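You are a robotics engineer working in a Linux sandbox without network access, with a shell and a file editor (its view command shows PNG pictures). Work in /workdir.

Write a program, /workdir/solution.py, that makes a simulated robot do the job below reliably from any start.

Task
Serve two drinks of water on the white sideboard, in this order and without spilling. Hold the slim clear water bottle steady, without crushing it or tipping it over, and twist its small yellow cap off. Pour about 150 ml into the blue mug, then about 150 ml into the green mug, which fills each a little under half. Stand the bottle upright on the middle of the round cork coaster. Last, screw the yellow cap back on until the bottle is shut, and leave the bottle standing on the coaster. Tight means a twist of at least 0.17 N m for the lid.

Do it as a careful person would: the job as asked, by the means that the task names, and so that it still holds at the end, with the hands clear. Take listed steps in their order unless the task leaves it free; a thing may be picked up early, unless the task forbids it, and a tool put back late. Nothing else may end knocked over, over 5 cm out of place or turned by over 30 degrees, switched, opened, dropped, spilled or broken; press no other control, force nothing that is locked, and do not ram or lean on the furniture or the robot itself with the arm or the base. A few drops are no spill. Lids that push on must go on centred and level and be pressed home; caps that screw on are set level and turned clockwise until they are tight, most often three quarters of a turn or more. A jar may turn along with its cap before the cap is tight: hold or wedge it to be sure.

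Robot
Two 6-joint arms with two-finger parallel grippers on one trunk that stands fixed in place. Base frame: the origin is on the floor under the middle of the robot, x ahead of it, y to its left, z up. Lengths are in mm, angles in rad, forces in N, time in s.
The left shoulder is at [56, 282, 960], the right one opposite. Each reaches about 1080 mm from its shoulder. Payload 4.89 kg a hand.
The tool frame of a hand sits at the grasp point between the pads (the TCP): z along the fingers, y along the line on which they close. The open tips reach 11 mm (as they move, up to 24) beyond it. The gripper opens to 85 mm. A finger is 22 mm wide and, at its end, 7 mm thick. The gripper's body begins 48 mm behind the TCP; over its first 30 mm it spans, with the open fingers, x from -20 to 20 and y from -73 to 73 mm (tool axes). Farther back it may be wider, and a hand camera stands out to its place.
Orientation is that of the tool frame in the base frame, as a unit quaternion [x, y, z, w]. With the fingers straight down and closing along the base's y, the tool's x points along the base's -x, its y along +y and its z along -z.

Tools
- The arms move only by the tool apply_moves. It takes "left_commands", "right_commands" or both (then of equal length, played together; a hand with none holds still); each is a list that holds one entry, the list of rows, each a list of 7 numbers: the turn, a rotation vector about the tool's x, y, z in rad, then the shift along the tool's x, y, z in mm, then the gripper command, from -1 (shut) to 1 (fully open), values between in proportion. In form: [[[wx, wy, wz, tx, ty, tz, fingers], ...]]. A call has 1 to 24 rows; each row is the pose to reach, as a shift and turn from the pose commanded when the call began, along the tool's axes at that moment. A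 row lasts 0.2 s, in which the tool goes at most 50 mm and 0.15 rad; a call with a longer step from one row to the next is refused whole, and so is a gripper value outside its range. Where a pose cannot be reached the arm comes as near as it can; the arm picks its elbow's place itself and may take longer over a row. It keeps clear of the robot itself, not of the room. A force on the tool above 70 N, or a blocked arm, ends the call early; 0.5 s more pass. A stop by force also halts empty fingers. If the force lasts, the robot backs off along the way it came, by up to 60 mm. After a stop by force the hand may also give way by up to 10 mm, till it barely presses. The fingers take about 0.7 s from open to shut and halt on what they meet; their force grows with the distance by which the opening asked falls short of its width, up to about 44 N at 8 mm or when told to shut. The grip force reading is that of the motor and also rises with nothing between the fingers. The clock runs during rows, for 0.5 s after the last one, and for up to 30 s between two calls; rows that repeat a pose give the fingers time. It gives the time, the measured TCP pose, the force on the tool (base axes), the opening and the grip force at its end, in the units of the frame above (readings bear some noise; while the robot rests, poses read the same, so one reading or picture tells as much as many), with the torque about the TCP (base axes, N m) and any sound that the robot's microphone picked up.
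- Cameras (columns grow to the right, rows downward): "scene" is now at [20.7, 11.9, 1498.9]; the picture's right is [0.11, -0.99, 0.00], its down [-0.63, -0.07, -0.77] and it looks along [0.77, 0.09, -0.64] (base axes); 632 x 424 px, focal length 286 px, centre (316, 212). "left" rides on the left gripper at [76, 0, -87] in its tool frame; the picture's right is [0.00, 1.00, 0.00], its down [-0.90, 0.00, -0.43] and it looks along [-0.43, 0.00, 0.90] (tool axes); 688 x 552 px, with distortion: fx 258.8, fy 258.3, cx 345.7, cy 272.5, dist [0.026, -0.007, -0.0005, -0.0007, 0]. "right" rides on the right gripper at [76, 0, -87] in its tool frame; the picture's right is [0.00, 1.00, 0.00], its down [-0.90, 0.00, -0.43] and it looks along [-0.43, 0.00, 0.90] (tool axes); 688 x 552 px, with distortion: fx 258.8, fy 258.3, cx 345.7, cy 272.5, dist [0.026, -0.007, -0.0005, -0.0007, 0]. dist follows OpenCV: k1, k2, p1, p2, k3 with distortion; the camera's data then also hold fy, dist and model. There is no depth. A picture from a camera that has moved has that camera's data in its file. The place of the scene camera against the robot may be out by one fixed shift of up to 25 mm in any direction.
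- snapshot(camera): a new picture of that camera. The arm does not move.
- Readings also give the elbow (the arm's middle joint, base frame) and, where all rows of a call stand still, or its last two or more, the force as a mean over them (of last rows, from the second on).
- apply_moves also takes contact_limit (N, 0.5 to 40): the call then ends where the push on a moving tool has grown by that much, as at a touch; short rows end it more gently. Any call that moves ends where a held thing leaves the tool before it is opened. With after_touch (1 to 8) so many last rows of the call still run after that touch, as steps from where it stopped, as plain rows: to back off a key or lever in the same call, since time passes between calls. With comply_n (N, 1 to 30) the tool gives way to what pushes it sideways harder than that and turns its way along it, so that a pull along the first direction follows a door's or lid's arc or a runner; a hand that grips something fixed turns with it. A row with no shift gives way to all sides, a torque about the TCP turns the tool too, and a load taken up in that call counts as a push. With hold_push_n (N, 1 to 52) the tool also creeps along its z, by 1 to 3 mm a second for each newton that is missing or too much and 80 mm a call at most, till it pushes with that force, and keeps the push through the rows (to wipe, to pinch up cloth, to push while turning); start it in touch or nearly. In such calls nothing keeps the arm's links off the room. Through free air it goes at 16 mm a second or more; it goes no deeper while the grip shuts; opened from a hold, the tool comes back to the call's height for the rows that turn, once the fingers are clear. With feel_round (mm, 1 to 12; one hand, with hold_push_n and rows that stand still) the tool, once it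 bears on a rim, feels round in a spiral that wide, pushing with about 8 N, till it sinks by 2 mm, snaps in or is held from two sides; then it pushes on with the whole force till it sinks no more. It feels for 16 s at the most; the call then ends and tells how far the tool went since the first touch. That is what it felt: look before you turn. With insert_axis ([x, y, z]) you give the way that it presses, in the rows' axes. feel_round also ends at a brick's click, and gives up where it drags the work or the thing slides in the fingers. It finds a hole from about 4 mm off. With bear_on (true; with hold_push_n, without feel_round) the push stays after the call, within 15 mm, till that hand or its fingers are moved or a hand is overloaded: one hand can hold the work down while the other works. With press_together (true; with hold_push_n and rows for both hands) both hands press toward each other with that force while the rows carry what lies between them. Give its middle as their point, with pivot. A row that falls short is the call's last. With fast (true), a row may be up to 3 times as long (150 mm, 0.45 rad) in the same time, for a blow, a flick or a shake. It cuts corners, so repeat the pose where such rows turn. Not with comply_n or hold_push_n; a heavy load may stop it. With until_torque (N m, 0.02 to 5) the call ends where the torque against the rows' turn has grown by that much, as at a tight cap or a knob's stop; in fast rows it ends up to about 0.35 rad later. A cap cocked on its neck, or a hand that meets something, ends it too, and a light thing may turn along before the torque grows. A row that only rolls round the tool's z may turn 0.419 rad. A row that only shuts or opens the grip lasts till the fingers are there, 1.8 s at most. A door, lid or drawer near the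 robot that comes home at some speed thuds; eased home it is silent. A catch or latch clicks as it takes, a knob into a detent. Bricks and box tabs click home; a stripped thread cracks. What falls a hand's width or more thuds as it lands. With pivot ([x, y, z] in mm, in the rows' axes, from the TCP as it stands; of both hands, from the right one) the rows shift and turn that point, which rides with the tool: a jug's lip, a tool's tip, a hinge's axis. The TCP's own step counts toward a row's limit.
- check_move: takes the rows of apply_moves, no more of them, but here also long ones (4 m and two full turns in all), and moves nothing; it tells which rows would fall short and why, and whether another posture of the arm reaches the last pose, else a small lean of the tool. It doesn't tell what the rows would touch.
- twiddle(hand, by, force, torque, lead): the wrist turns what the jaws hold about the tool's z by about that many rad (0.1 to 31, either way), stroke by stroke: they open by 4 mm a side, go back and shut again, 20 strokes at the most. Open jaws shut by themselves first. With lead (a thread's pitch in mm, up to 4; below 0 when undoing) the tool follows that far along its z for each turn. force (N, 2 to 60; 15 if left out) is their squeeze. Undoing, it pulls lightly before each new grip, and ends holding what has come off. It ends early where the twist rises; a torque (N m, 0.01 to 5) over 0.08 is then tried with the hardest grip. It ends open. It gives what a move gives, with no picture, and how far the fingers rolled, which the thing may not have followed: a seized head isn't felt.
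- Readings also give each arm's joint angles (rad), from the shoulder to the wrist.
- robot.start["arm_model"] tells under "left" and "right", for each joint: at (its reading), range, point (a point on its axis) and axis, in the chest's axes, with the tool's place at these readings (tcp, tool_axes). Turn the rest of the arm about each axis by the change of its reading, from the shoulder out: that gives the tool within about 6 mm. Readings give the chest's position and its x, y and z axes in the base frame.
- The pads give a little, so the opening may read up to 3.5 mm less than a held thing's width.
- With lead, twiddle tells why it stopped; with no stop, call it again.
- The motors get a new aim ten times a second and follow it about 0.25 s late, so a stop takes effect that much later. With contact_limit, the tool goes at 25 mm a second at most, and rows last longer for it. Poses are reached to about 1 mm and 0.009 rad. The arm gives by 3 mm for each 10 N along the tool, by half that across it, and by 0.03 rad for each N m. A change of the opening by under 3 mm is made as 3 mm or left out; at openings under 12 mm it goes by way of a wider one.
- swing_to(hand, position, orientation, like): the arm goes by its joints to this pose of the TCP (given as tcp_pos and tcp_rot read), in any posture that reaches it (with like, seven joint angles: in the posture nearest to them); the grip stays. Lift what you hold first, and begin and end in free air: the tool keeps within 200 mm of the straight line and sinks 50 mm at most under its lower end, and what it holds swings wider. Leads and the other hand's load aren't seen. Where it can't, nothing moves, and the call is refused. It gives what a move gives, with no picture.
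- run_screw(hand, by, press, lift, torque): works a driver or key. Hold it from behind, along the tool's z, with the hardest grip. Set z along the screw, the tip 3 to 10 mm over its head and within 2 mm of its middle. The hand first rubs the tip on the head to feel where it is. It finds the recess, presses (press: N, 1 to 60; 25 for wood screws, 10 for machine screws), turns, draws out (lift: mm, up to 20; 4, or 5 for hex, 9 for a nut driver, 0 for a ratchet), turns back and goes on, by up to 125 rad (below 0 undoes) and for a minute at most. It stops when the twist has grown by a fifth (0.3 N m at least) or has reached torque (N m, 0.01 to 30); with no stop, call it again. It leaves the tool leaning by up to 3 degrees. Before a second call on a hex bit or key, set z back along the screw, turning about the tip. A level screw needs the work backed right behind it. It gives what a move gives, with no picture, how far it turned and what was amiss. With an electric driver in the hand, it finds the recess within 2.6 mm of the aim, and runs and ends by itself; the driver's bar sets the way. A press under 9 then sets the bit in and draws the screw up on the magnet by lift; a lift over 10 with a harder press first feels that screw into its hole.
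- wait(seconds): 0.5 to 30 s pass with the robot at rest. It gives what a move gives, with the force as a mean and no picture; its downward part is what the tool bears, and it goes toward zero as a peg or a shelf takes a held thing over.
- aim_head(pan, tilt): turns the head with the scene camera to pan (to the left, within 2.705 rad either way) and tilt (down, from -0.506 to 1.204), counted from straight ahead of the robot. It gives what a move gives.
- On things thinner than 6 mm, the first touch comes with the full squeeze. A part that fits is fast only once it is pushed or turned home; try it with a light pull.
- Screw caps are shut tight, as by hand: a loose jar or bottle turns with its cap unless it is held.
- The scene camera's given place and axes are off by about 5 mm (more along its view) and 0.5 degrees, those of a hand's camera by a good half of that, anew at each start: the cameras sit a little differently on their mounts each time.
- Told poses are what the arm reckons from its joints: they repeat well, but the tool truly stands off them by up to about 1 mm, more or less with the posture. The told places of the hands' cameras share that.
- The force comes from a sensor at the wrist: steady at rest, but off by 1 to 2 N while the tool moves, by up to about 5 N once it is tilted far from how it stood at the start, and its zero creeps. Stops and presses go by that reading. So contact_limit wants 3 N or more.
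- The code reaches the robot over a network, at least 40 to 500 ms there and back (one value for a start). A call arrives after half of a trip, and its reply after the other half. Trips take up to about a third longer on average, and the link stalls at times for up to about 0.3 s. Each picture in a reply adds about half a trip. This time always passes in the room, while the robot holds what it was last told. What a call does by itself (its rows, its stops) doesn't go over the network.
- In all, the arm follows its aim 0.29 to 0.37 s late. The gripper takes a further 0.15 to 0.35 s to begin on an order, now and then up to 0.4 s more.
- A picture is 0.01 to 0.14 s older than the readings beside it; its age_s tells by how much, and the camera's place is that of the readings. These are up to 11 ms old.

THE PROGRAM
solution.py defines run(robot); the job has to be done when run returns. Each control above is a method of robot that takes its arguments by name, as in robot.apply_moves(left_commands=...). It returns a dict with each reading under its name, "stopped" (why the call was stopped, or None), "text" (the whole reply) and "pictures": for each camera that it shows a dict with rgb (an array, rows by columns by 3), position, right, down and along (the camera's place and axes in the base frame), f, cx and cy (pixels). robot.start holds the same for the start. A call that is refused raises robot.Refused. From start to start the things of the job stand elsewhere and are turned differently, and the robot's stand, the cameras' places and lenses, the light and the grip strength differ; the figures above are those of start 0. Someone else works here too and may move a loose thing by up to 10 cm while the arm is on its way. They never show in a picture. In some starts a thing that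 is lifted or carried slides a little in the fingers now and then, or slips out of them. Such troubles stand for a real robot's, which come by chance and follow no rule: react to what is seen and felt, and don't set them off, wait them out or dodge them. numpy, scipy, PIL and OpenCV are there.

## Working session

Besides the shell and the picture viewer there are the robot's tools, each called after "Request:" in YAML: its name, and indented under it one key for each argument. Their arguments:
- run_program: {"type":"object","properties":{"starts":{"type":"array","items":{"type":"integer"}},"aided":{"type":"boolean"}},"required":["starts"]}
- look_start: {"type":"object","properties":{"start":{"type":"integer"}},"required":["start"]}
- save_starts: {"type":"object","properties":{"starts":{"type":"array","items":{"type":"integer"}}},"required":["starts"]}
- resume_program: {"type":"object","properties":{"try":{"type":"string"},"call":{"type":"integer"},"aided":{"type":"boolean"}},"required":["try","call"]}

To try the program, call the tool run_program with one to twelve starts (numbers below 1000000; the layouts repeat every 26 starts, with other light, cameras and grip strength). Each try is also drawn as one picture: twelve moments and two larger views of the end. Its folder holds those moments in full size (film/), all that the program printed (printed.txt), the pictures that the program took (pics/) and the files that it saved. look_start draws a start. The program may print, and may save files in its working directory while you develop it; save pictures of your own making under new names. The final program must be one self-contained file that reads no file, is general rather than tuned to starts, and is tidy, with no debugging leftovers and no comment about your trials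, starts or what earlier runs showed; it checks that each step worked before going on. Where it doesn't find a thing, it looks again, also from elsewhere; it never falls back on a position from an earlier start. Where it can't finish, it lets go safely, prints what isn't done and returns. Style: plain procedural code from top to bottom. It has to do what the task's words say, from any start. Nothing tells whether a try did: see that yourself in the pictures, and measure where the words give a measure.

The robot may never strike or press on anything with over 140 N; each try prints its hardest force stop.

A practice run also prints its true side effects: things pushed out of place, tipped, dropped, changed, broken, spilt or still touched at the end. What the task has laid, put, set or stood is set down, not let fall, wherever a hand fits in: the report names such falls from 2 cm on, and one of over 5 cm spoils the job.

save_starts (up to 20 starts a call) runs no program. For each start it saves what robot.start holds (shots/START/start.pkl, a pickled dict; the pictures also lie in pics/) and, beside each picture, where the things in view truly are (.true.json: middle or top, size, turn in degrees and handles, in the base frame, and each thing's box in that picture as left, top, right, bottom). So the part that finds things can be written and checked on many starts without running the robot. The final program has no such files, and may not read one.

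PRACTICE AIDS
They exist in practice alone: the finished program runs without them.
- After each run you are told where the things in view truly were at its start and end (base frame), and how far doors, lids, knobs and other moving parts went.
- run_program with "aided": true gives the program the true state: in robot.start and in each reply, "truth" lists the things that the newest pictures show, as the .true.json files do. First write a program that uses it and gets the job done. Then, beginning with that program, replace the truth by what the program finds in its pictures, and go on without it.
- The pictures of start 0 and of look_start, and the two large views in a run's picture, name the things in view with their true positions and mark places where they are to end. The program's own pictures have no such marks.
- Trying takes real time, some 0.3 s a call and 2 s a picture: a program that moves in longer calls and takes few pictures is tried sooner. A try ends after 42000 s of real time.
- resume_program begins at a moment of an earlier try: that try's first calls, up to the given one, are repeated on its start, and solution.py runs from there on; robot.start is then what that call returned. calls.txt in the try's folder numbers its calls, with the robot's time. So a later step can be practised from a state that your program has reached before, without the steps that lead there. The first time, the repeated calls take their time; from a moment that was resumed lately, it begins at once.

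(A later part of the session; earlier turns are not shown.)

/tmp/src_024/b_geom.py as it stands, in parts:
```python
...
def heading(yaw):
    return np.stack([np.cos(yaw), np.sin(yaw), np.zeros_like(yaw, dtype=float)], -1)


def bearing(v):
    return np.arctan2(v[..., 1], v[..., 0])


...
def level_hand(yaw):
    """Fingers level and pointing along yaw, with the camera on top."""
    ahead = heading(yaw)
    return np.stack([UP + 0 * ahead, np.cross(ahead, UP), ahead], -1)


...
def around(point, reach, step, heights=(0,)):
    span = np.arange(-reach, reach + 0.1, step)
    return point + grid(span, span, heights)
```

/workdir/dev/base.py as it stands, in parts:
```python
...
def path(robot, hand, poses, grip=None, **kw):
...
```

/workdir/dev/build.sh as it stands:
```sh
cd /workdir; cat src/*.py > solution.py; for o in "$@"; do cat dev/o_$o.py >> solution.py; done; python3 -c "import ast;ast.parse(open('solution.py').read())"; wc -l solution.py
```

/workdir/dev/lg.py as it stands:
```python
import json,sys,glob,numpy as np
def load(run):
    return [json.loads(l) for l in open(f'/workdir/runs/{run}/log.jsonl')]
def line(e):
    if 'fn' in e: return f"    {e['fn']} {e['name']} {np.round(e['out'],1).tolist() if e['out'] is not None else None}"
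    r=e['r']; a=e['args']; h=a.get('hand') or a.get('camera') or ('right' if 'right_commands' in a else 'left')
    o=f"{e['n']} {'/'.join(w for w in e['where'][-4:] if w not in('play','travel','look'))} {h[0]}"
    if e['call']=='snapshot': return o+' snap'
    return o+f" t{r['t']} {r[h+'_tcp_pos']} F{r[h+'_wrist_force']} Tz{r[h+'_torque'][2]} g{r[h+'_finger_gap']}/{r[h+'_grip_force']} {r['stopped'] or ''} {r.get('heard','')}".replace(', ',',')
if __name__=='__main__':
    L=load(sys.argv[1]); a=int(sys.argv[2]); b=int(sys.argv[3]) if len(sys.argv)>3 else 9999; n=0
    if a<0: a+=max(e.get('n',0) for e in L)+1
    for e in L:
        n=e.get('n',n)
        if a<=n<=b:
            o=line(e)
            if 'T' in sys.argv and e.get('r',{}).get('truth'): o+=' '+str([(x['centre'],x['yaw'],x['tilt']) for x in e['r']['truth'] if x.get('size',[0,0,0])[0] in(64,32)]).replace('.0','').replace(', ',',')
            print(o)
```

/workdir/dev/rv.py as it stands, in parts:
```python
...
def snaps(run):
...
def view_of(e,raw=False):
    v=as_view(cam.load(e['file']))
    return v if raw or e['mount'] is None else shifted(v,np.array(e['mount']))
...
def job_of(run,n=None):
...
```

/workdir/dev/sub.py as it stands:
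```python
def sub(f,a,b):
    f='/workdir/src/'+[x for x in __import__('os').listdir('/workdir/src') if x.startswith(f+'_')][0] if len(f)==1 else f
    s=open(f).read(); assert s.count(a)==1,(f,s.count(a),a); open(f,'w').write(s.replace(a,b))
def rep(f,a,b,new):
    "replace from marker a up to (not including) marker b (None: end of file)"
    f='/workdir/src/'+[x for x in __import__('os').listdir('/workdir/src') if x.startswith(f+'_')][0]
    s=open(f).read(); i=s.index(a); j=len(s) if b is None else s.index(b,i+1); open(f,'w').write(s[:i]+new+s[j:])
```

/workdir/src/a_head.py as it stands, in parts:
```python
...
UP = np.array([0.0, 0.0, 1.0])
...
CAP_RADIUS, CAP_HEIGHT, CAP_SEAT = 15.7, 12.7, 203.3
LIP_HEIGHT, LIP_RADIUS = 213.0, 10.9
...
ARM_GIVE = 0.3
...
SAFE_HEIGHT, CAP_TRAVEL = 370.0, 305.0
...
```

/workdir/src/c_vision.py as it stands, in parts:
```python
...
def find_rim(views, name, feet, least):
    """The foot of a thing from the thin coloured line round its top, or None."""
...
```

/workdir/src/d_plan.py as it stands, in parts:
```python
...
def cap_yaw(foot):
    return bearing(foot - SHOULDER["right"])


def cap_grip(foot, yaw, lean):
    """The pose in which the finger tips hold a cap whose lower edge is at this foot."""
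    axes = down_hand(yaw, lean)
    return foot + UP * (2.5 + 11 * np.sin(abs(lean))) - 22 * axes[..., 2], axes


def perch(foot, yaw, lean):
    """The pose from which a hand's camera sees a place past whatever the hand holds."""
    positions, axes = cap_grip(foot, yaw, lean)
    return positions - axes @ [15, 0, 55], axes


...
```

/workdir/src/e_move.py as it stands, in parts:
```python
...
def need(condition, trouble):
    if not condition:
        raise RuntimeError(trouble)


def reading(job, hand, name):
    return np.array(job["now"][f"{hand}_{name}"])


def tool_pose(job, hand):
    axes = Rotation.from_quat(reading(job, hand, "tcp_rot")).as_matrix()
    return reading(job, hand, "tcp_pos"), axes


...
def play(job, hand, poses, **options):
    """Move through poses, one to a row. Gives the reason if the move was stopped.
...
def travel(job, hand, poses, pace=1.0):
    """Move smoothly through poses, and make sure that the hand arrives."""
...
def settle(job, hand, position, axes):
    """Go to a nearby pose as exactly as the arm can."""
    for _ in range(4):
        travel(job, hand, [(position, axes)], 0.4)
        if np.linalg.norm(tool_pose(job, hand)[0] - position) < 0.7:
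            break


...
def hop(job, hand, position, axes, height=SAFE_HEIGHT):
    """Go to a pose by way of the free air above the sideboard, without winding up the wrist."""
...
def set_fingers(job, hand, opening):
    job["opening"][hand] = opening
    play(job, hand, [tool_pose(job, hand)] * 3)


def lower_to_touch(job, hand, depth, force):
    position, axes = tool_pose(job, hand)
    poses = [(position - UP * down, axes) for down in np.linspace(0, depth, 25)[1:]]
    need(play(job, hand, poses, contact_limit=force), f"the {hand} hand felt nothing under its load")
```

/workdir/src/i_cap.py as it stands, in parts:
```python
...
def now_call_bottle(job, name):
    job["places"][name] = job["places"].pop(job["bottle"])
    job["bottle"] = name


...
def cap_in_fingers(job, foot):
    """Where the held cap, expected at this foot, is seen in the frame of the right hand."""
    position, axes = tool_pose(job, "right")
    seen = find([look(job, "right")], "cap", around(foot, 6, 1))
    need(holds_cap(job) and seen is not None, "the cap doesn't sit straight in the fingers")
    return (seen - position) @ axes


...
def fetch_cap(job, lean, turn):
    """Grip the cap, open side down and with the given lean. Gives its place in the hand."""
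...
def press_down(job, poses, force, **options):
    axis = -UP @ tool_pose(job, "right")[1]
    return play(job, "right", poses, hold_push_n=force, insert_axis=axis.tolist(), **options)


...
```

View /tmp/m.png

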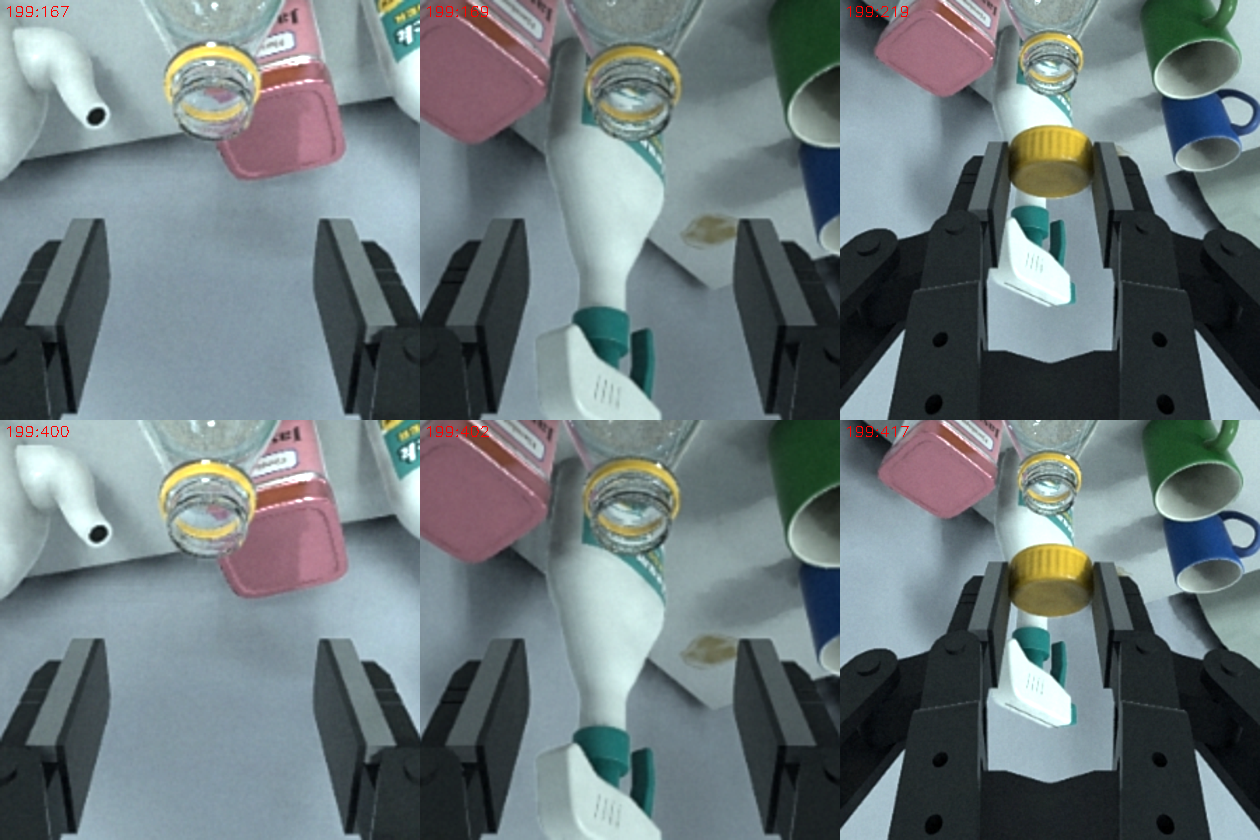

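```bash
cd /workdir; cat > dev/seat.py <<'E'
exec(open('/workdir/dev/rv.py').read())
for run in sorted(os.listdir('/workdir/runs')):
    if run<sys.argv[1] or not os.path.exists(f'/workdir/runs/{run}/log.jsonl'): continue
    L=load(run)
    try: S={e['n']:e for e in snaps(run)}
    except Exception: continue
    neck=[]; hold=None; last=None
    C={e['n']:e for e in L if 'n' in e}
    for i,e in enumerate(L):
        if 'n' in e and e['call']!='snapshot': last=e
        if e.get('call')=='snapshot' and 'sight_neck' in e['where']: neck=(neck+[e['n']])[-2:]
        if e.get('fn')=='find' and 'cap_in_fingers' in e['where'] and e['out']:
            p,A=tool_pose({'now':last['r']},'right'); hold=(np.array(e['out'])-p)@A
        if 'n' in e and e['where'][-3:]==['set_cap_on','lower_to_touch','play'] and hold is not None and len(neck)==2:
            job=job_of(run,neck[0]); foot=job['places']['open bottle']; V=[view_of(S[n]) for n in neck]
            nk=find_rim(V,'open bottle',around(foot,14,.5),.5)
            nf=find_rim(V,'open bottle',around(nk,4,.5,np.arange(-5,5.1,1)),.5)
            p,A=tool_pose({'now':e['r']},'right'); lean=np.arccos(-A[2,2])
            H=level_hand(bearing(-A[:,0]))[:,[2,1]]
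            nominal=(np.zeros(3)-cap_grip(np.zeros(3),bearing(-A[:,0]),lean)[0])
            z0=C[e['n']-1]['r']['right_tcp_pos'][2]
            zs=[z0-C[k]['r']['right_tcp_pos'][2] for k in range(e['n'],e['n']+3) if k in C and 'set_cap_on' in C[k]['where']]
            print(run,e['n'],'held' if job_of(run,e['n'])['holder'] else 'free','lean %.1f'%lean,'nom',(p+nominal-nk)@H,'seen',(p+A@hold-nk)@H,'freez',(nf-nk)@H,'%.1f'%(nf-nk)[2],'sunk',np.array(zs))
E
python3 dev/seat.py 017 2>&1 | head -60
```

```text
020_start103 181 free lean 0.0 nom [ 0.5 -0.4] seen [ 0.2 -0.7] freez [0.3 0. ] -3.4 sunk [11.2 11.3]
020_start111 163 held lean 0.0 nom [-0.1  0.6] seen [-0.2 -0.1] freez [-0.  0.] 0.6 sunk [8.8 8.9 8.8]
020_start111 198 free lean 0.0 nom [ 0.1 -0.6] seen [-0.2 -1.7] freez [0.1 0.1] 0.1 sunk [2.3 2.3 2.2]
020_start111 231 free lean 0.0 nom [ 0.2 -0. ] seen [ 1.4 -0.4] freez [-0.  -0.2] -0.5 sunk [1.9 2.  8.7]
020_start111 263 free lean 0.0 nom [0. 0.] seen [ 0.2 -0.3] freez [-0.1 -0.1] 0.0 sunk [ 9.5  9.7 10.2]
020_start39 237 free lean 0.0 nom [0.7 0.4] seen [0.1 0.2] freez [-0.1 -0.5] -3.4 sunk [10.  10.1]
020_start48 208 free lean 0.0 nom [ 0.7 -0.1] seen [ 0.7 -0.6] freez [0.1 0.1] -1.2 sunk [9.8 9.9]
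021_start109 184 free lean 0.0 nom [-0.1 -0.3] seen [-1.2  0.1] freez [0. 0.] 0.5 sunk [8.9 9. ]
021_start130 146 held lean 0.0 nom [0.2 0.1] seen [-1.1  0.1] freez [-0.1 -0. ] -2.7 sunk [9.7 9.8]
021_start90 178 free lean 0.0 nom [ 0.7 -0.1] seen [0.1 0.3] freez [ 0.1 -0.1] -0.9 sunk [9.5 9.6]
023_start111 196 held lean 0.0 nom [0.2 0.4] seen [-2.  -0.4] freez [ 0.  -0.1] 0.9 sunk [7.3 7.4]
024_start133 218 free lean 0.0 nom [ 1.1 -0.3] seen [ 2.2 -0.2] freez [ 0.  -0.2] -1.8 sunk [3.1 3.5 3.2]
024_start133 250 free lean 0.0 nom [ 0.4 -0.3] seen [ 0.6 -0.6] freez [ 0. -0.] -1.1 sunk [9.2 9.4]
024_start140 215 held lean 0.0 nom [0.6 0.2] seen [-0.4  0.6] freez [0. 0.] 4.2 sunk [7.7 7.8]
024_start156 231 held lean 0.0 nom [0.2 0.3] seen [-0.5 -0.1] freez [ 0. -0.] 0.3 sunk [10. 10.]
024_start157 211 held lean 0.0 nom [0.4 0. ] seen [-0.4 -0.2] freez [ 0.  -0.1] 0.7 sunk [8.5 8.6]
025_start188 235 held lean 0.3 nom [0.1 0.1] seen [0.6 0.4] freez [0.  0.2] -0.1 sunk [10.5 10.5]
025_start195 290 free lean 0.0 nom [-0.  -0.1] seen [-0.3  0.2] freez [ 0.1 -0.4] -2.5 sunk [9.6 9.7]
025_start207 243 free lean 0.0 nom [-0.   0.2] seen [-0.2  0.5] freez [ 0.1 -0.7] -3.7 sunk [-0.1  0.  -0.3]
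025_start207 275 free lean 0.0 nom [-0.2  0.5] seen [-1.3  0.9] freez [ 0.  -0.8] -3.5 sunk [-0.1  0.  -0.2]
025_start207 309 free lean 0.0 nom [0.2 0.1] seen [-0.6  0.5] freez [-0.1 -0.5] -3.5 sunk [-0.1  0.   0. ]
027_start194 435 free lean 0.0 nom [0.2 0.3] seen [-0.2 -0.1] freez [-0.1 -0.3] -2.7 sunk [14.6 14.6]
027_start199 222 free lean 0.4 nom [-0.2  0.1] seen [0.2 0.1] freez [0.5 0.2] -0.9 sunk [3.1 3.4 3.3]
027_start199 278 free lean 0.4 nom [ 0.2 -0.1] seen [ 0.3 -0.1] freez [0.5 0.3] -1.2 sunk [3.9 4.1 3.9]
027_start199 308 free lean 0.4 nom [-0.3  0.1] seen [-0.4  0.2] freez [0.3 0.3] -0.8 sunk [3.4 3.5 3.4]
027_start199 361 free lean 0.4 nom [-0.4 -0.1] seen [-0.5 -0.1] freez [0.3 0.4] -0.9 sunk [3.9 4.1 4. ]
027_start199 420 free lean 0.4 nom [-0.  -0.2] seen [-0.5 -0.3] freez [0.5 0.2] -1.1 sunk [3.4 3.6 9.6]
027_start202 225 free lean 0.0 nom [ 0.2 -0.1] seen [ 0.2 -0.1] freez [-0.1  0.1] 2.0 sunk [2.9 3.1 9.5]
027_start207 264 free lean 0.0 nom [0.5 0.3] seen [0.3 0.1] freez [ 0.  -0.1] -0.7 sunk [9.4 9.5]
```

```bash
cd /workdir && dev/l 027_start202 212 232 | cut -c1-200; python3 - <<'E' | cut -c1-900
import sys; sys.path.insert(0,'dev')
from lg import load
for run,ns in (('027_start202',[227]),('027_start199',[224,280,422]),('020_start111',[200,233]),('024_start133',[220])):
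    for e in load(run):
        if e.get('n') in ns:
            t=e['r']['text']; print(run,e['n'],[l for l in t.split('\n') if not l.startswith(('left_','right_','chest','head','t:'))])
E
```

```text
212 sight_cap/views_from_above r t486.7 [727.7,-322.0,907.2] F[0.3,0.1,-0.5] Tz0.0 g50.4/0.2  
213 pick_cap_up/sight_cap/views_from_above r snap
    find ['cap'] [736.2, -334.8, 823.7]
214 fetch_cap/pick_cap_up r t489.4 [736.6,-334.2,888.4] F[-0.2,-0.2,-0.1] Tz0.02 g50.4/0.1  
215 set_cap_on/fetch_cap/pick_cap_up r t491.7 [735.7,-335.2,852.2] F[-0.2,0.2,-0.1] Tz0.01 g50.4/0.1  
216 grip_cap/settle r t493.2 [736.8,-335.1,848.7] F[-0.1,-0.1,0.1] Tz0.02 g50.4/0.1  
217 grip_cap/settle r t494.7 [735.7,-334.8,848.3] F[-0.4,0.0,0.4] Tz0.01 g50.4/0.1  
218 pick_cap_up/grip_cap/set_fingers r t496.6 [735.6,-334.7,847.5] F[-0.3,0.0,0.4] Tz0.02 g36.4/0.1  
219 pick_cap_up/grip_cap/set_fingers r t498.6 [735.6,-334.7,847.5] F[-0.2,0.2,0.3] Tz0.02 g31.2/24.5  
220 set_cap_on/fetch_cap/cap_in_fingers r snap
    find ['cap'] [735.6, -335.4, 823.7]
221 set_cap_on/hop r t503.1 [722.7,-2.7,1111.9] F[-0.1,0.0,0.5] Tz0.01 g31.2/24.1  
222 close_bottle/set_cap_on/cap_in_fingers r snap
    find ['cap'] [722.7, -2.6, 1087.4]
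223 close_bottle/set_cap_on r t505.2 [727.8,-16.1,1069.6] F[-0.1,0.2,0.4] Tz0.02 g31.2/23.8  
224 set_cap_on/settle r t506.7 [727.8,-16.1,1069.4] F[0.0,-0.1,0.2] Tz0.01 g31.2/24.9  
225 close_bottle/set_cap_on/lower_to_touch r t509.1 [727.8,-15.8,1066.5] F[-0.1,0.0,0.6] Tz0.0 g31.2/24.3 STOP 9  force 
226 close_bottle/set_cap_on/press_down r t511.7 [727.8,-15.6,1066.3] F[0.0,0.0,7.1] Tz0.0 g31.2/25.3  
227 close_bottle/set_cap_on/press_down r t526.8 [728.0,-16.1,1059.9] F[0.0,0.4,1.3] Tz0.01 g31.2/24.5 STOP 8 (right hand): it sank and bears again,or is held from two sides
228 close_bottle/screw_cap_down/set_fingers r t528.3 [728.0,-16.1,1059.9] F[-0.2,-0.1,-1.0] Tz0.01 g31.2/31.5  
229 screw_cap_down/twist/press_down r t534.1 [728.4,-16.4,1057.7] F[-1.1,-1.2,26.3] Tz0.02 g31.2/31.3  
230 close_bottle/close_bottle/screw_cap_down r t535.2 [728.6,-16.1,1057.7] F[-0.7,-0.4,13.6] Tz-0.02 g31.2/31.7  
231 close_bottle/screw_cap_down/set_fingers r t537.5 [728.5,-16.2,1057.9] F[-0.3,-0.1,-0.1] Tz0.0 g42.0/0.1  
232 close_bottle/screw_cap_down r t543.2 [727.3,-14.6,1050.1] F[-0.3,0.2,-0.2] Tz0.0 g42.4/0.0  
027_start202 227 ["right joints allow a turn about the tool's z of: [4.712, -1.396]", 'the right tool went since the first touch: [0.3, -0.1, -6.3]', 'stopped in row 8 (right hand): it sank and bears again, or is held from two sides; the commanded pose is now the measured one']
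027_start199 224 ["right joints allow a turn about the tool's z of: [3.84, -2.269]", 'the right tool went since the first touch: [0.5, -1.9, -0.1]']
027_start199 280 ["right joints allow a turn about the tool's z of: [3.84, -2.269]", 'the right tool went since the first touch: [0.2, -2.2, 0.1]']
027_start199 422 ["right joints allow a turn about the tool's z of: [3.84, -2.269]", 'the right tool went since the first touch: [0.9, -3.1, -6.1]']
020_start111 200 ["right joints allow a turn about the tool's z of: [4.712, -1.396]", 'the right tool went since the first touch: [0.5, -2.4, 0.1]']
020_start111 233 ["right joints allow a turn about the tool's z of: [4.712, -1.396]", 'the right tool went since the first touch: [0.1, -1.9, -6.5]', 'stopped in row 8 (right hand): it sank and bears again, or is held from two sides; the commanded pose is now the measured one']
024_start133 220 ["right joints allow a turn about the tool's z of: [4.712, -1.222]", 'the right tool went since the first touch: [-2.3, 0.6, 0.0]']
```

```bash
cd /workdir && cat dev/resume.py dev/o_res.py | head -40; python3 - <<'E'
import sys; sys.path.insert(0,'dev')
from sub import sub,rep
sub('i','''        position, axes = tool_pose(job, "right")
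        give = ARM_GIVE * max(reading(job, "right", "wrist_force")[2], 0)
        play(job, "right", [(position + UP * give, axes)])
        set_fingers(job, "right", 42)
''','''        ease_off(job)
        set_fingers(job, "right", 42)
''')
sub('i','''def set_cap_on(''','''def ease_off(job):
    """Take the push off the right hand, whose arm has given way under it."""
    for _ in range(5):
        position, axes = tool_pose(job, "right")
        push = max(reading(job, "right", "wrist_force")[2], 0)
        play(job, "right", [(position + UP * ARM_GIVE * push, axes)])
        if push < 7:
            break


def set_cap_on(''')
E
```

```text
# usage: resume.py RUN N 'code' [overlays]: builds solution.py that takes the job as it was at call N+1 of RUN and runs code
import sys,os,subprocess; sys.path.insert(0,'/workdir/dev')
from lg import load
run,n,code=sys.argv[1],int(sys.argv[2]),sys.argv[3]
L=[e for e in load(run) if 'job' in e]; j=([e for e in L if e['n']==n+1] or L[-1:])[0]['job']
open('/workdir/dev/o_res.py','w').write(f'''

def run(robot):
    job = new_job(robot)
    job.update({j!r})
    for k in ("corner", "board axes", "hold"):
        if k in job: job[k] = np.array(job[k])
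    for k in ("places", "handles", "mounts"):
        job[k] = {{a: None if b is None else np.array(b) for a, b in job[k].items()}}
    robot.n = {n}
'''+''.join('    '+l+'\n' for l in code.split('\\n')))
subprocess.run(['sh','/workdir/dev/build.sh',*(sys.argv[4:] or ['dry']),'res','log'])


def run(robot):
    job = new_job(robot)
    job.update({'opening': {'left': 57, 'right': 85}, 'mounts': {'left': [-0.7289, -0.593, 1.1897, -0.037, -0.0494, 0.0314], 'right': [-1.4895, 2.3165, 4.3939, 0.0637, 0.1514, 0.1441]}, 'places': {'blue mug': [986.7919, 205.1088, 810.2312], 'green mug': [738.4073, 158.7197, 810.2312], 'coaster': [818.2343, -170.6582, 810.2312], 'open bottle': [711.9077, 21.4245, 810.3587], 'cap': [730.9621, -323.6424, 810.2312]}, 'bottle': 'open bottle', 'holder': 'left', 'lifted': False, 'water': 399.39687393815836, 'served': {'blue mug': 0.0, 'green mug': 0.0}, 'corner': [615.8043, 373.343, 810.2312], 'board axes': [[0.995, -0.0998, 0.0], [0.0998, 0.995, 0.0], [0.0, 0.0, 1.0]], 'handles': {'blue mug': [0.3624, 0.932, 0.0], 'green mug': [0.9211, 0.3894, 0.0]}, 'clutter': [[349.0, -378.0, 12, 42, 22, 275], [409.0, -550.0, 28, 28, 18, 118], [345, -1030, 105, 465, 0, 150], [280, -1125, 170, 375, 0, 70], [265, -1185, 185, 315, 0, 290]], 'seen': "{'blue mug', 'shut bottle', 'green mug', 'coaster'}", 'hold': [-111.6725, -0.2618, 0.3921]})
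    for k in ("corner", "board axes", "hold"):
        if k in job: job[k] = np.array(job[k])
    for k in ("places", "handles", "mounts"):
        job[k] = {a: None if b is None else np.array(b) for a, b in job[k].items()}
    robot.n = 83
    work_through(job, STEPS[2:])
```

```bash
cd /workdir && python3 dev/resume.py 027_start199 221 'p0, A = tool_pose(job, "right")\ndef tr():\n    t = robot.snapshot(camera="right").get("truth", [])\n    return [(x["centre"], x["tilt"]) for x in t if x.get("size", [0])[0] in (64, 32, 31, 33)]\nprint(p0, tr())\nfor dx, dy in [(0,0),(1.3,0),(0,-1.3),(-1.3,0),(0,1.3),(1.3,1.3),(1.3,-1.3),(-1.3,-1.3),(-1.3,1.3),(2.6,0),(0,-2.6),(-2.6,0),(0,2.6),(0,0)]:\n    settle(job, "right", p0 + [dx, dy, 0], A)\n    lower_to_touch(job, "right", 18, 3)\n    a = tool_pose(job, "right")[0] - p0\n    press_down(job, [tool_pose(job, "right")] * 8, 7)\n    b = tool_pose(job, "right")[0] - p0\n    print(a.round(1), b[2].round(1), tr() if b[2] < -6 else "")\n    ease_off(job)\n    play(job, "right", [(np.r_[tool_pose(job, "right")[0][:2], p0[2] + 2], A)])' dry
```

```text
1760 solution.py
```

Request:
resume_program:
  try: "027_start199"
  call: 221
  aided: true

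```text
start 199: the program ran to its end; ended at 598 s after 89 calls; force stops 0; side effects: water/cap is still touched; picture: runs/028_start199/film.png
truly, at the start (base frame, mm): still water bottle middle [685.0, 441.0, 918.0], turned -127.0 degrees; mug middle [803.0, 301.0, 859.0], turned -168.0 degrees; mug middle [790.0, 140.0, 859.0], turned -131.0 degrees; coaster middle [868.0, -11.0, 814.0], turned 13.0 degrees; lid middle [685.0, 441.0, 1021.0], turned -127.0 degrees
truly, at the end (base frame, mm): still water bottle middle [865.0, -10.0, 924.0], turned -148.0 degrees; mug middle [803.0, 301.0, 859.0], turned -168.0 degrees; mug middle [790.0, 140.0, 859.0], turned -131.0 degrees; coaster middle [868.0, -11.0, 814.0], turned 13.0 degrees; lid middle [866.0, -11.0, 1040.0], turned 140.0 degrees; lid middle [990.0, 14.0, 918.0], turned -79.0 degrees; spray bottle trigger middle [962.0, 173.0, 1036.0], turned to -0.0 degrees (shut 0.0, open 20.0); tea tin middle [990.0, 14.0, 868.0], turned -79.0 degrees; spray bottle middle [966.0, 137.0, 946.0], turned -84.0 degrees; teapot lid middle [975.0, -213.0, 940.0], turned -84.0 degrees; teapot middle [975.0, -210.0, 871.0], turned -84.0 degrees; sugar bowl lid middle [840.0, -315.0, 848.0], turned 6.0 degrees; sugar bowl middle [840.0, -315.0, 844.0], turned 6.0 degrees
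truly, parts that move: spray bottle trigger turns from 0 (shut) to 20 (open) degrees: -0 at the start, -0 to -0 on the way, -0 at the end; top sideboard drawer slides from 0 (shut) to 338 (open) mm: 0 at the start, 0 to 0 on the way, 0 at the end
[ 862.3  -18.4 1060. ] [([868.0, -10.0, 924.0], 0), ([866.0, -10.0, 1040.0], 0)]
[ 0.   0.  -2.9] -3.1 
[ 1.8  0.3 -3.2] -3.3 
[ 0.3 -2.1 -2.9] -3.2 
[-2.2 -0.1 -3.1] -3.3 
[ 0.6  1.2 -2.9] -3.1 
[ 1.3  1.3 -9.4] -9.8 [([867.0, -9.0, 924.0], 0), ([867.0, -9.0, 1030.0], 0)]
[ 1.7 -1.2 -2.9] -3.1 
[-1.6 -1.5 -3. ] -3.2 
[-1.   0.9 -9.7] -9.8 [([865.0, -10.0, 924.0], 0), ([865.0, -10.0, 1030.0], 0)]
[ 2.2 -0.1 -3. ] -3.1 
[ 0.3 -2.4 -2.8] -3.0 
[-2.3 -0.3 -3.4] -3.5 
[ 0.5  2.7 -3.1] -3.2 
[ 0.1 -0.1 -9.4] -9.9 [([866.0, -11.0, 924.0], 0), ([866.0, -11.0, 1030.0], 0)]
```

```bash
cd /workdir && python3 - <<'E'
import sys; sys.path.insert(0,'dev')
from sub import sub,rep
rep('i','def set_cap_on(','def turned_poses','''def wiggle_cap_on(job, edge, yaw, lean):
    """Lower the cap from just over the lip, and wiggle it along a spiral till it sinks on the neck.

    The wiggle keeps it from dragging the bottle along. Gives the place of the cap's lower edge.
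    """
    above, axes = cap_grip(edge, yaw, lean)
    settle(job, "right", above, axes)
    lower_to_touch(job, "right", 18, 3)
    poses = [tool_pose(job, "right")] * 8
    for step in np.sqrt(np.arange(20)):
        stopped = press_down(job, poses, 7)
        need(not stopped, stopped)
        moved = tool_pose(job, "right")[0] - above
        if moved[2] < -6.8:
            return edge + moved + UP
        aim = edge + UP * moved[2] + 0.62 * step * heading(3.24 * step)
        poses = zip(*cap_grip(aim, yaw - 0.12 * np.array([1, 2, 3, 2, 1, 0, 0]), lean))
    ease_off(job)
    raise RuntimeError("the cap doesn't go over the neck")


def set_cap_on(job, foot, yaw, lean):
    """Fetch the cap and press it lightly over the neck. Gives the place of its lower edge."""
    hold = fetch_cap(job, lean, yaw - cap_yaw(foot))
    edge = foot + UP * (LIP_HEIGHT + 4)
    above, axes = cap_grip(edge, yaw, lean)
    hop(job, "right", *perch(foot + UP * CAP_SEAT, yaw, lean), CAP_TRAVEL)
    slid = cap_in_fingers(job, edge + tool_pose(job, "right")[0] - above) - hold
    need(np.linalg.norm(slid) < 1.8, "the cap has slid in the fingers")
    travel(job, "right", [(above + UP * 12, axes), (above, axes)], 0.6)
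    seat = wiggle_cap_on(job, edge, yaw, lean)
    now_call_bottle(job, "shut bottle")
    del job["places"]["cap"]
    job["turned"] = 0.0
    return seat


''')
E
python3 dev/resume.py 027_start199 221 'p0, A = tool_pose(job, "right")\nyaw, lean = bearing(-A[:, 0]), 0.4\nedge = p0 - cap_grip(np.zeros(3), yaw, lean)[0]\ndef tr():\n    t = robot.snapshot(camera="right").get("truth", [])\n    return [(x["centre"], x["tilt"]) for x in t if x.get("size", [0])[0] in (64, 32, 31, 33)]\nfor k in range(7):\n    n = robot.n\n    try:\n        seat = wiggle_cap_on(job, edge, yaw, lean)\n        print(robot.n - n, edge.round(1), (seat - edge).round(1), reading(job, "right", "wrist_force"), tr())\n        ease_off(job)\n        base = seat\n    except RuntimeError as e:\n        print(robot.n - n, edge.round(1), e, tr())\n    travel(job, "right", [(np.r_[tool_pose(job, "right")[0][:2], p0[2] + 2], A)], 0.2)\n    print("   ", tr())\n    edge = np.r_[base[:2], edge[2]] + 2 * heading(np.array(k * 2.4))' dry
```

```text
1779 solution.py
```

Request:
resume_program:
  try: "027_start199"
  call: 221
  aided: true

```text
start 199: the program ran to its end; ended at 794 s after 175 calls; force stops 0; side effects: water/cap is still touched; picture: runs/029_start199/film.png
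truly, at the start (base frame, mm): still water bottle middle [685.0, 441.0, 918.0], turned -127.0 degrees; mug middle [803.0, 301.0, 859.0], turned -168.0 degrees; mug middle [790.0, 140.0, 859.0], turned -131.0 degrees; coaster middle [868.0, -11.0, 814.0], turned 13.0 degrees; lid middle [685.0, 441.0, 1021.0], turned -127.0 degrees
truly, at the end (base frame, mm): still water bottle middle [864.0, -31.0, 924.0], turned -147.0 degrees; mug middle [803.0, 301.0, 859.0], turned -168.0 degrees; mug middle [790.0, 140.0, 859.0], turned -131.0 degrees; coaster middle [865.0, -15.0, 814.0], turned 13.0 degrees; lid middle [869.0, -9.0, 1040.0], turned 139.0 degrees; lid middle [990.0, 14.0, 918.0], turned -79.0 degrees; spray bottle trigger middle [962.0, 173.0, 1036.0], turned to -0.0 degrees (shut 0.0, open 20.0); tea tin middle [990.0, 14.0, 868.0], turned -79.0 degrees; spray bottle middle [966.0, 137.0, 946.0], turned -84.0 degrees; teapot lid middle [975.0, -213.0, 940.0], turned -84.0 degrees; teapot middle [975.0, -210.0, 871.0], turned -84.0 degrees; sugar bowl lid middle [840.0, -315.0, 848.0], turned 6.0 degrees; sugar bowl middle [840.0, -315.0, 844.0], turned 6.0 degrees
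truly, parts that move: spray bottle trigger turns from 0 (shut) to 20 (open) degrees: -0 at the start, -0 to -0 on the way, -0 at the end
5 [ 866.4  -10.9 1033. ] [-0.7 -0.2 -8.4] [ 0.1 -0.5 -1.1] [([865.0, -11.0, 924.0], 0), ([865.0, -11.0, 1030.0], 0)]
    [([863.0, -11.0, 924.0], 0), ([866.0, -10.0, 1043.0], 0)]
23 [ 867.7  -11.1 1033. ] the cap doesn't go over the neck [([858.0, -14.0, 925.0], 6), ([869.0, -8.0, 1038.0], 3)]
    [([867.0, -18.0, 924.0], 0), ([869.0, -7.0, 1039.0], 3)]
24 [ 864.2   -9.7 1033. ] the cap doesn't go over the neck [([867.0, -18.0, 924.0], 0), ([865.0, -7.0, 1037.0], 3)]
    [([867.0, -18.0, 924.0], 0), ([865.0, -7.0, 1040.0], 2)]
27 [ 865.9  -13.1 1033. ] the cap doesn't go over the neck [([867.0, -17.0, 924.0], 1), ([867.0, -10.0, 1037.0], 2)]
    [([867.0, -18.0, 924.0], 0), ([867.0, -10.0, 1041.0], 2)]
25 [ 866.9   -9.5 1033. ] the cap doesn't go over the neck [([866.0, -22.0, 924.0], 0), ([868.0, -7.0, 1036.0], 2)]
    [([866.0, -22.0, 924.0], 0), ([868.0, -7.0, 1040.0], 2)]
25 [ 863.7  -11.4 1033. ] the cap doesn't go over the neck [([866.0, -23.0, 924.0], 0), ([865.0, -10.0, 1036.0], 2)]
    [([866.0, -23.0, 924.0], 0), ([865.0, -9.0, 1039.0], 2)]
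24 [ 867.4  -12.2 1033. ] the cap doesn't go over the neck [([864.0, -31.0, 924.0], 0), ([868.0, -10.0, 1036.0], 3)]
    [([864.0, -31.0, 924.0], 0), ([869.0, -9.0, 1040.0], 3)]
```

```bash
cd /workdir
cat > /tmp/a.py <<'E'
exec(open('/workdir/dev/rv.py').read())
np.set_printoptions(precision=2)
for run in ('028_start199','027_start199','027_start202','024_start133','020_start111'):
    L=[e for e in load(run) if 'n' in e and e['call']!='snapshot']
    for a,b,c in zip(L,L[1:],L[2:]):
        if b['where'][-2]=='lower_to_touch' and c['where'][-2]=='press_down':
            p,A=tool_pose({'now':c['r']},'right'); p0=np.array(a['r']['right_tcp_pos'])
            out=[]
            for z in (a,b):
                F=np.array(c['r']['right_wrist_force'])-z['r']['right_wrist_force']; T=1000*(np.array(c['r']['right_torque'])-z['r']['right_torque'])
                cap=-cap_grip(np.zeros(3),bearing(-A[:,0]),np.arccos(-A[2,2]))[0]
                out.append((np.cross(UP,T-np.cross(cap,F))/F[2])[:2].round(1))
            print(run,c['n'],p[:2],'%.1f'%(p-p0)[2],c['r']['right_torque'],*out)
print([k for k in c['r']]); print(c['r']['text'])
E
python3 /tmp/a.py | head -70
```

```text
028_start199 225 [862.2 -18.4] -3.1 [0.03, -0.24, -0.03] [19.6 -8.7] [18.3 -0.2]Traceback (most recent call last):
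  File "/tmp/a.py", line 6, in <module>
    if b['where'][-2]=='lower_to_touch' and c['where'][-2]=='press_down':
       ~~~~~~~~~~^^^^
IndexError: list index out of range
```

```bash
cd /workdir && sed -i "s/b\['where'\]\[-2\]=='lower_to_touch' and c\['where'\]\[-2\]=='press_down'/'lower_to_touch' in b['where'] and 'press_down' in c['where']/" /tmp/a.py; python3 /tmp/a.py 2>&1| head -70
```

```text
028_start199 225 [862.2 -18.4] -3.1 [0.03, -0.24, -0.03] [19.6 -8.7] [18.3 -0.2]
028_start199 231 [863.9 -18.2] -3.5 [0.14, -0.04, -0.01] [8.2 5.7] [-7.5 18. ]
028_start199 237 [862.9 -20.6] -3.0 [0.14, -0.25, 0.01] [14.7 -3. ] [12.9 10.2]
028_start199 243 [860.3 -18.4] -3.7 [0.19, -0.04, 0.04] [-4.8 29. ] [ 7.9 10. ]
028_start199 249 [862.8 -17.4] -3.0 [0.1, -0.25, -0.01] [14.1 -4.9] [ 9.4 -6.3]
028_start199 255 [862.8 -16.8] -9.7 [0.11, -0.01, 0.01] [-3.3 -5.8] [-8.7  7.6]
028_start199 262 [864.  -19.9] -2.6 [0.14, -0.04, -0.01] [-0.7  7.7] [-9.8 -0.6]
028_start199 270 [860.7 -19.9] -3.3 [0.14, -0.17, 0.02] [24.7 -2.2] [ 8.6 -1.4]
028_start199 275 [861.1 -17.8] -9.9 [0.11, 0.01, 0.01] [-28.2  16.7] [1.8 9.7]
028_start199 284 [864.4 -18.6] -3.6 [-0.02, 0.01, 0.0] [-15.5 -10.9] [-20.  -12.9]
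028_start199 290 [862.4 -20.8] -2.7 [0.12, 0.08, 0.03] [-15.4  -1.9] [-21.2   4.4]
028_start199 296 [859.9 -18.2] -3.6 [-0.02, -0.24, -0.06] [ 32.7 -21. ] [10.9  1.5]
028_start199 301 [862.3 -15.9] -3.0 [0.05, -0.03, -0.05] [3.5 0.4] [-10.8  -5. ]
028_start199 307 [862.  -18.8] -10.3 [0.04, -0.1, -0.02] [-0.7 -3.9] [-10.7  -4. ]
027_start199 223 [862.3 -18.5] -3.4 [-0.01, -0.18, -0.01] [  4.4 -19.2] [13.8 -2.5]
027_start199 279 [861.9 -18.8] -4.1 [0.06, -0.18, 0.0] [-2.6  0.4] [ 10.8 -12. ]
027_start199 309 [862.2 -19.7] -3.5 [0.1, -0.23, -0.01] [16.9  1.3] [11.5 -0.9]
027_start199 362 [861.6 -19.7] -4.1 [0.2, -0.1, 0.0] [15.3 18.3] [ 6.4 19.2]
027_start199 421 [862.3 -20.1] -3.6 [0.13, -0.13, -0.02] [18.4 10.2] [5.6 2.6]
027_start202 226 [727.8 -15.6] -3.1 [0.1, 0.0, 0.0] [ 0.1 11.1] [-3.4 15.3]
024_start133 219 [ 668.8 -290.4] -3.5 [-0.07, 0.05, 0.0] [10.  -2.3] [ 8.9 -7. ]
024_start133 251 [ 667.3 -290. ] -9.4 [0.0, 0.11, 0.01] [ 3.5 20.9] [-5.9  7.7]
020_start111 164 [ 818.4 -168.8] -8.9 [0.05, -0.05, 0.0] [ 0.5 11. ] [12.8 -6.7]
020_start111 199 [ 817.1 -168.1] -2.3 [0.09, -0.05, 0.02] [11.5 13.3] [12.2  7. ]
020_start111 232 [ 817.9 -168.7] -2.0 [-0.02, -0.03, 0.02] [ 3.7 -5.7] [  1.  -10.4]
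020_start111 264 [ 815.6 -171.1] -9.7 [0.04, -0.05, 0.03] [ 0.1 -6.4] [-4.6  4.1]
['stopped', 'text', 't', 'left_tcp_pos', 'left_tcp_rot', 'left_wrist_force', 'left_torque', 'left_finger_gap', 'left_grip_force', 'left_joint angles', 'left_elbow', 'right_tcp_pos', 'right_tcp_rot', 'right_wrist_force', 'right_torque', 'right_finger_gap', 'right_grip_force', 'right_joint angles', 'right_elbow', 'chest position', 'chest axes', 'head pan, tilt']
t: 610.3
left_tcp_pos: [579.7, 270.3, 1229.9]
left_tcp_rot: [0.144, 0.964, -0.034, 0.22]
left_wrist_force: [-1.7, -1.2, -0.8]
left_torque: [0.1, -0.27, 0.08]
left_finger_gap: 85.0
left_grip_force: 0.0
left_joint angles: [-0.038, -0.159, 0.0, 1.66, 1.927, 1.424, -0.302]
left_elbow: [-7.0, 409.9, 1380.0]
right_tcp_pos: [579.1, -497.5, 1231.1]
right_tcp_rot: [-0.267, 0.938, 0.06, 0.214]
right_wrist_force: [-0.3, 0.0, 0.2]
right_torque: [-0.02, -0.02, 0.04]
right_finger_gap: 85.3
right_grip_force: 0.0
right_joint angles: [-0.602, -0.136, 0.0, 1.583, 1.639, 1.162, -1.115]
right_elbow: [16.0, -381.0, 1380.8]
chest position: [-0.1, 0.1, 960.0]
chest axes: [[1.0, 0.0, 0.0], [0.0, 1.0, 0.0], [0.0, 0.0, 1.0]]
head pan, tilt: [-0.038, 0.731]
```

```bash
cd /workdir && python3 - <<'E' | head -50
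exec(open('/workdir/dev/rv.py').read())
np.set_printoptions(precision=3)
L=[e for e in load('028_start199') if 'n' in e and e['call']!='snapshot']
T=np.array([e['r']['left_torque'] for e in L]); print(T.std(0), np.diff(T,axis=0).std(0)/1.414)
L=[e for e in load('024_start133') if 'n' in e and e['call']=='wait']
for e in L: print(e['n'],e['args'],e['r']['right_torque'],e['r']['left_torque'],e['r']['right_wrist_force'])
E
```

```text
[0.034 0.033 0.016] [0.023 0.026 0.013]
23 {'seconds': 0.5} [0.12, 0.05, 0.09] [0.08, 0.11, 0.67] [0.2, -1.3, -0.2]
25 {'seconds': 0.5} [0.16, 0.05, 0.1] [0.07, 0.16, 0.62] [0.1, -1.5, -0.1]
27 {'seconds': 0.5} [0.12, 0.05, 0.1] [0.07, 0.08, 0.58] [0.2, -1.3, -0.1]
29 {'seconds': 0.5} [0.11, 0.04, 0.09] [0.09, 0.15, 0.57] [0.1, -1.3, -0.1]
31 {'seconds': 0.5} [0.1, 0.05, 0.08] [0.1, 0.22, 0.47] [0.2, -1.1, 0.0]
33 {'seconds': 0.5} [0.12, 0.04, 0.09] [0.07, 0.14, 0.57] [0.2, -1.2, -0.3]
39 {'seconds': 0.5} [0.08, 0.02, 0.07] [0.09, 0.15, 0.65] [-0.1, -1.0, 0.0]
41 {'seconds': 0.5} [0.11, 0.03, 0.08] [0.08, 0.12, 0.65] [0.0, -1.2, 0.0]
43 {'seconds': 0.5} [0.12, 0.04, 0.1] [0.1, 0.26, 0.65] [0.3, -1.3, -0.2]
45 {'seconds': 0.5} [0.12, 0.01, 0.09] [0.1, 0.25, 0.65] [0.0, -1.3, -0.3]
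47 {'seconds': 0.5} [0.11, 0.03, 0.08] [0.08, 0.2, 0.64] [0.0, -1.1, 0.0]
49 {'seconds': 0.5} [0.1, 0.06, 0.09] [0.08, 0.16, 0.61] [0.2, -1.2, 0.1]
91 {'seconds': 0.5} [0.1, 0.11, 0.12] [0.01, 0.13, 0.44] [0.3, -1.3, 0.4]
93 {'seconds': 0.5} [0.09, 0.09, 0.1] [0.0, 0.09, 0.6] [0.2, -1.2, 0.4]
95 {'seconds': 0.5} [0.05, 0.08, 0.08] [0.01, 0.1, 0.53] [0.2, -0.9, 0.3]
97 {'seconds': 0.5} [0.06, 0.09, 0.08] [0.05, 0.22, 0.51] [0.1, -0.9, 0.3]
99 {'seconds': 0.5} [0.07, 0.09, 0.09] [0.06, 0.27, 0.51] [0.3, -1.0, 0.2]
101 {'seconds': 0.5} [0.06, 0.05, 0.08] [0.05, 0.2, 0.46] [0.0, -0.9, 0.2]
108 {'seconds': 0.5} [0.09, 0.14, 0.09] [0.02, 0.12, 0.5] [0.6, -1.1, 0.3]
110 {'seconds': 0.5} [0.1, 0.12, 0.1] [0.04, 0.16, 0.5] [0.5, -1.2, 0.3]
112 {'seconds': 0.5} [0.09, 0.12, 0.1] [0.05, 0.18, 0.53] [0.5, -1.2, 0.2]
114 {'seconds': 0.5} [0.07, 0.11, 0.09] [0.02, 0.12, 0.47] [0.4, -1.0, 0.2]
116 {'seconds': 0.5} [0.1, 0.09, 0.09] [0.05, 0.19, 0.46] [0.3, -1.2, 0.2]
118 {'seconds': 0.5} [0.11, 0.09, 0.1] [0.06, 0.22, 0.46] [0.3, -1.3, 0.3]
132 {'seconds': 0.5} [0.12, 0.16, 0.11] [0.3, 0.0, 0.4] [0.9, -1.3, 0.1]
134 {'seconds': 0.5} [0.13, 0.15, 0.1] [0.32, 0.05, 0.37] [0.9, -1.4, -0.1]
136 {'seconds': 0.5} [0.11, 0.13, 0.1] [0.32, 0.06, 0.38] [0.8, -1.3, 0.0]
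138 {'seconds': 0.5} [0.1, 0.15, 0.1] [0.31, 0.04, 0.33] [0.9, -1.3, 0.0]
140 {'seconds': 0.5} [0.12, 0.16, 0.12] [0.35, 0.09, 0.44] [1.0, -1.4, -0.1]
142 {'seconds': 0.5} [0.09, 0.14, 0.1] [0.33, 0.07, 0.37] [0.8, -1.2, -0.2]
149 {'seconds': 0.5} [0.09, 0.18, 0.1] [0.34, 0.16, 0.23] [1.0, -1.2, 0.2]
151 {'seconds': 0.5} [0.09, 0.18, 0.11] [0.33, 0.14, 0.22] [1.0, -1.3, 0.4]
153 {'seconds': 0.5} [0.12, 0.16, 0.11] [0.28, 0.08, 0.3] [0.9, -1.4, 0.2]
155 {'seconds': 0.5} [0.12, 0.16, 0.1] [0.26, 0.04, 0.31] [0.9, -1.4, 0.1]
157 {'seconds': 0.5} [0.09, 0.13, 0.1] [0.32, 0.14, 0.34] [0.7, -1.1, -0.1]
159 {'seconds': 0.5} [0.09, 0.16, 0.1] [0.3, 0.11, 0.3] [1.0, -1.1, 0.0]
305 {'seconds': 0.5} [0.09, 0.07, 0.07] [0.1, -0.12, 0.03] [0.3, -1.0, 0.2]
309 {'seconds': 0.5} [-0.05, 0.08, 0.03] [0.11, 0.08, 0.02] [0.5, 0.1, 0.1]
```

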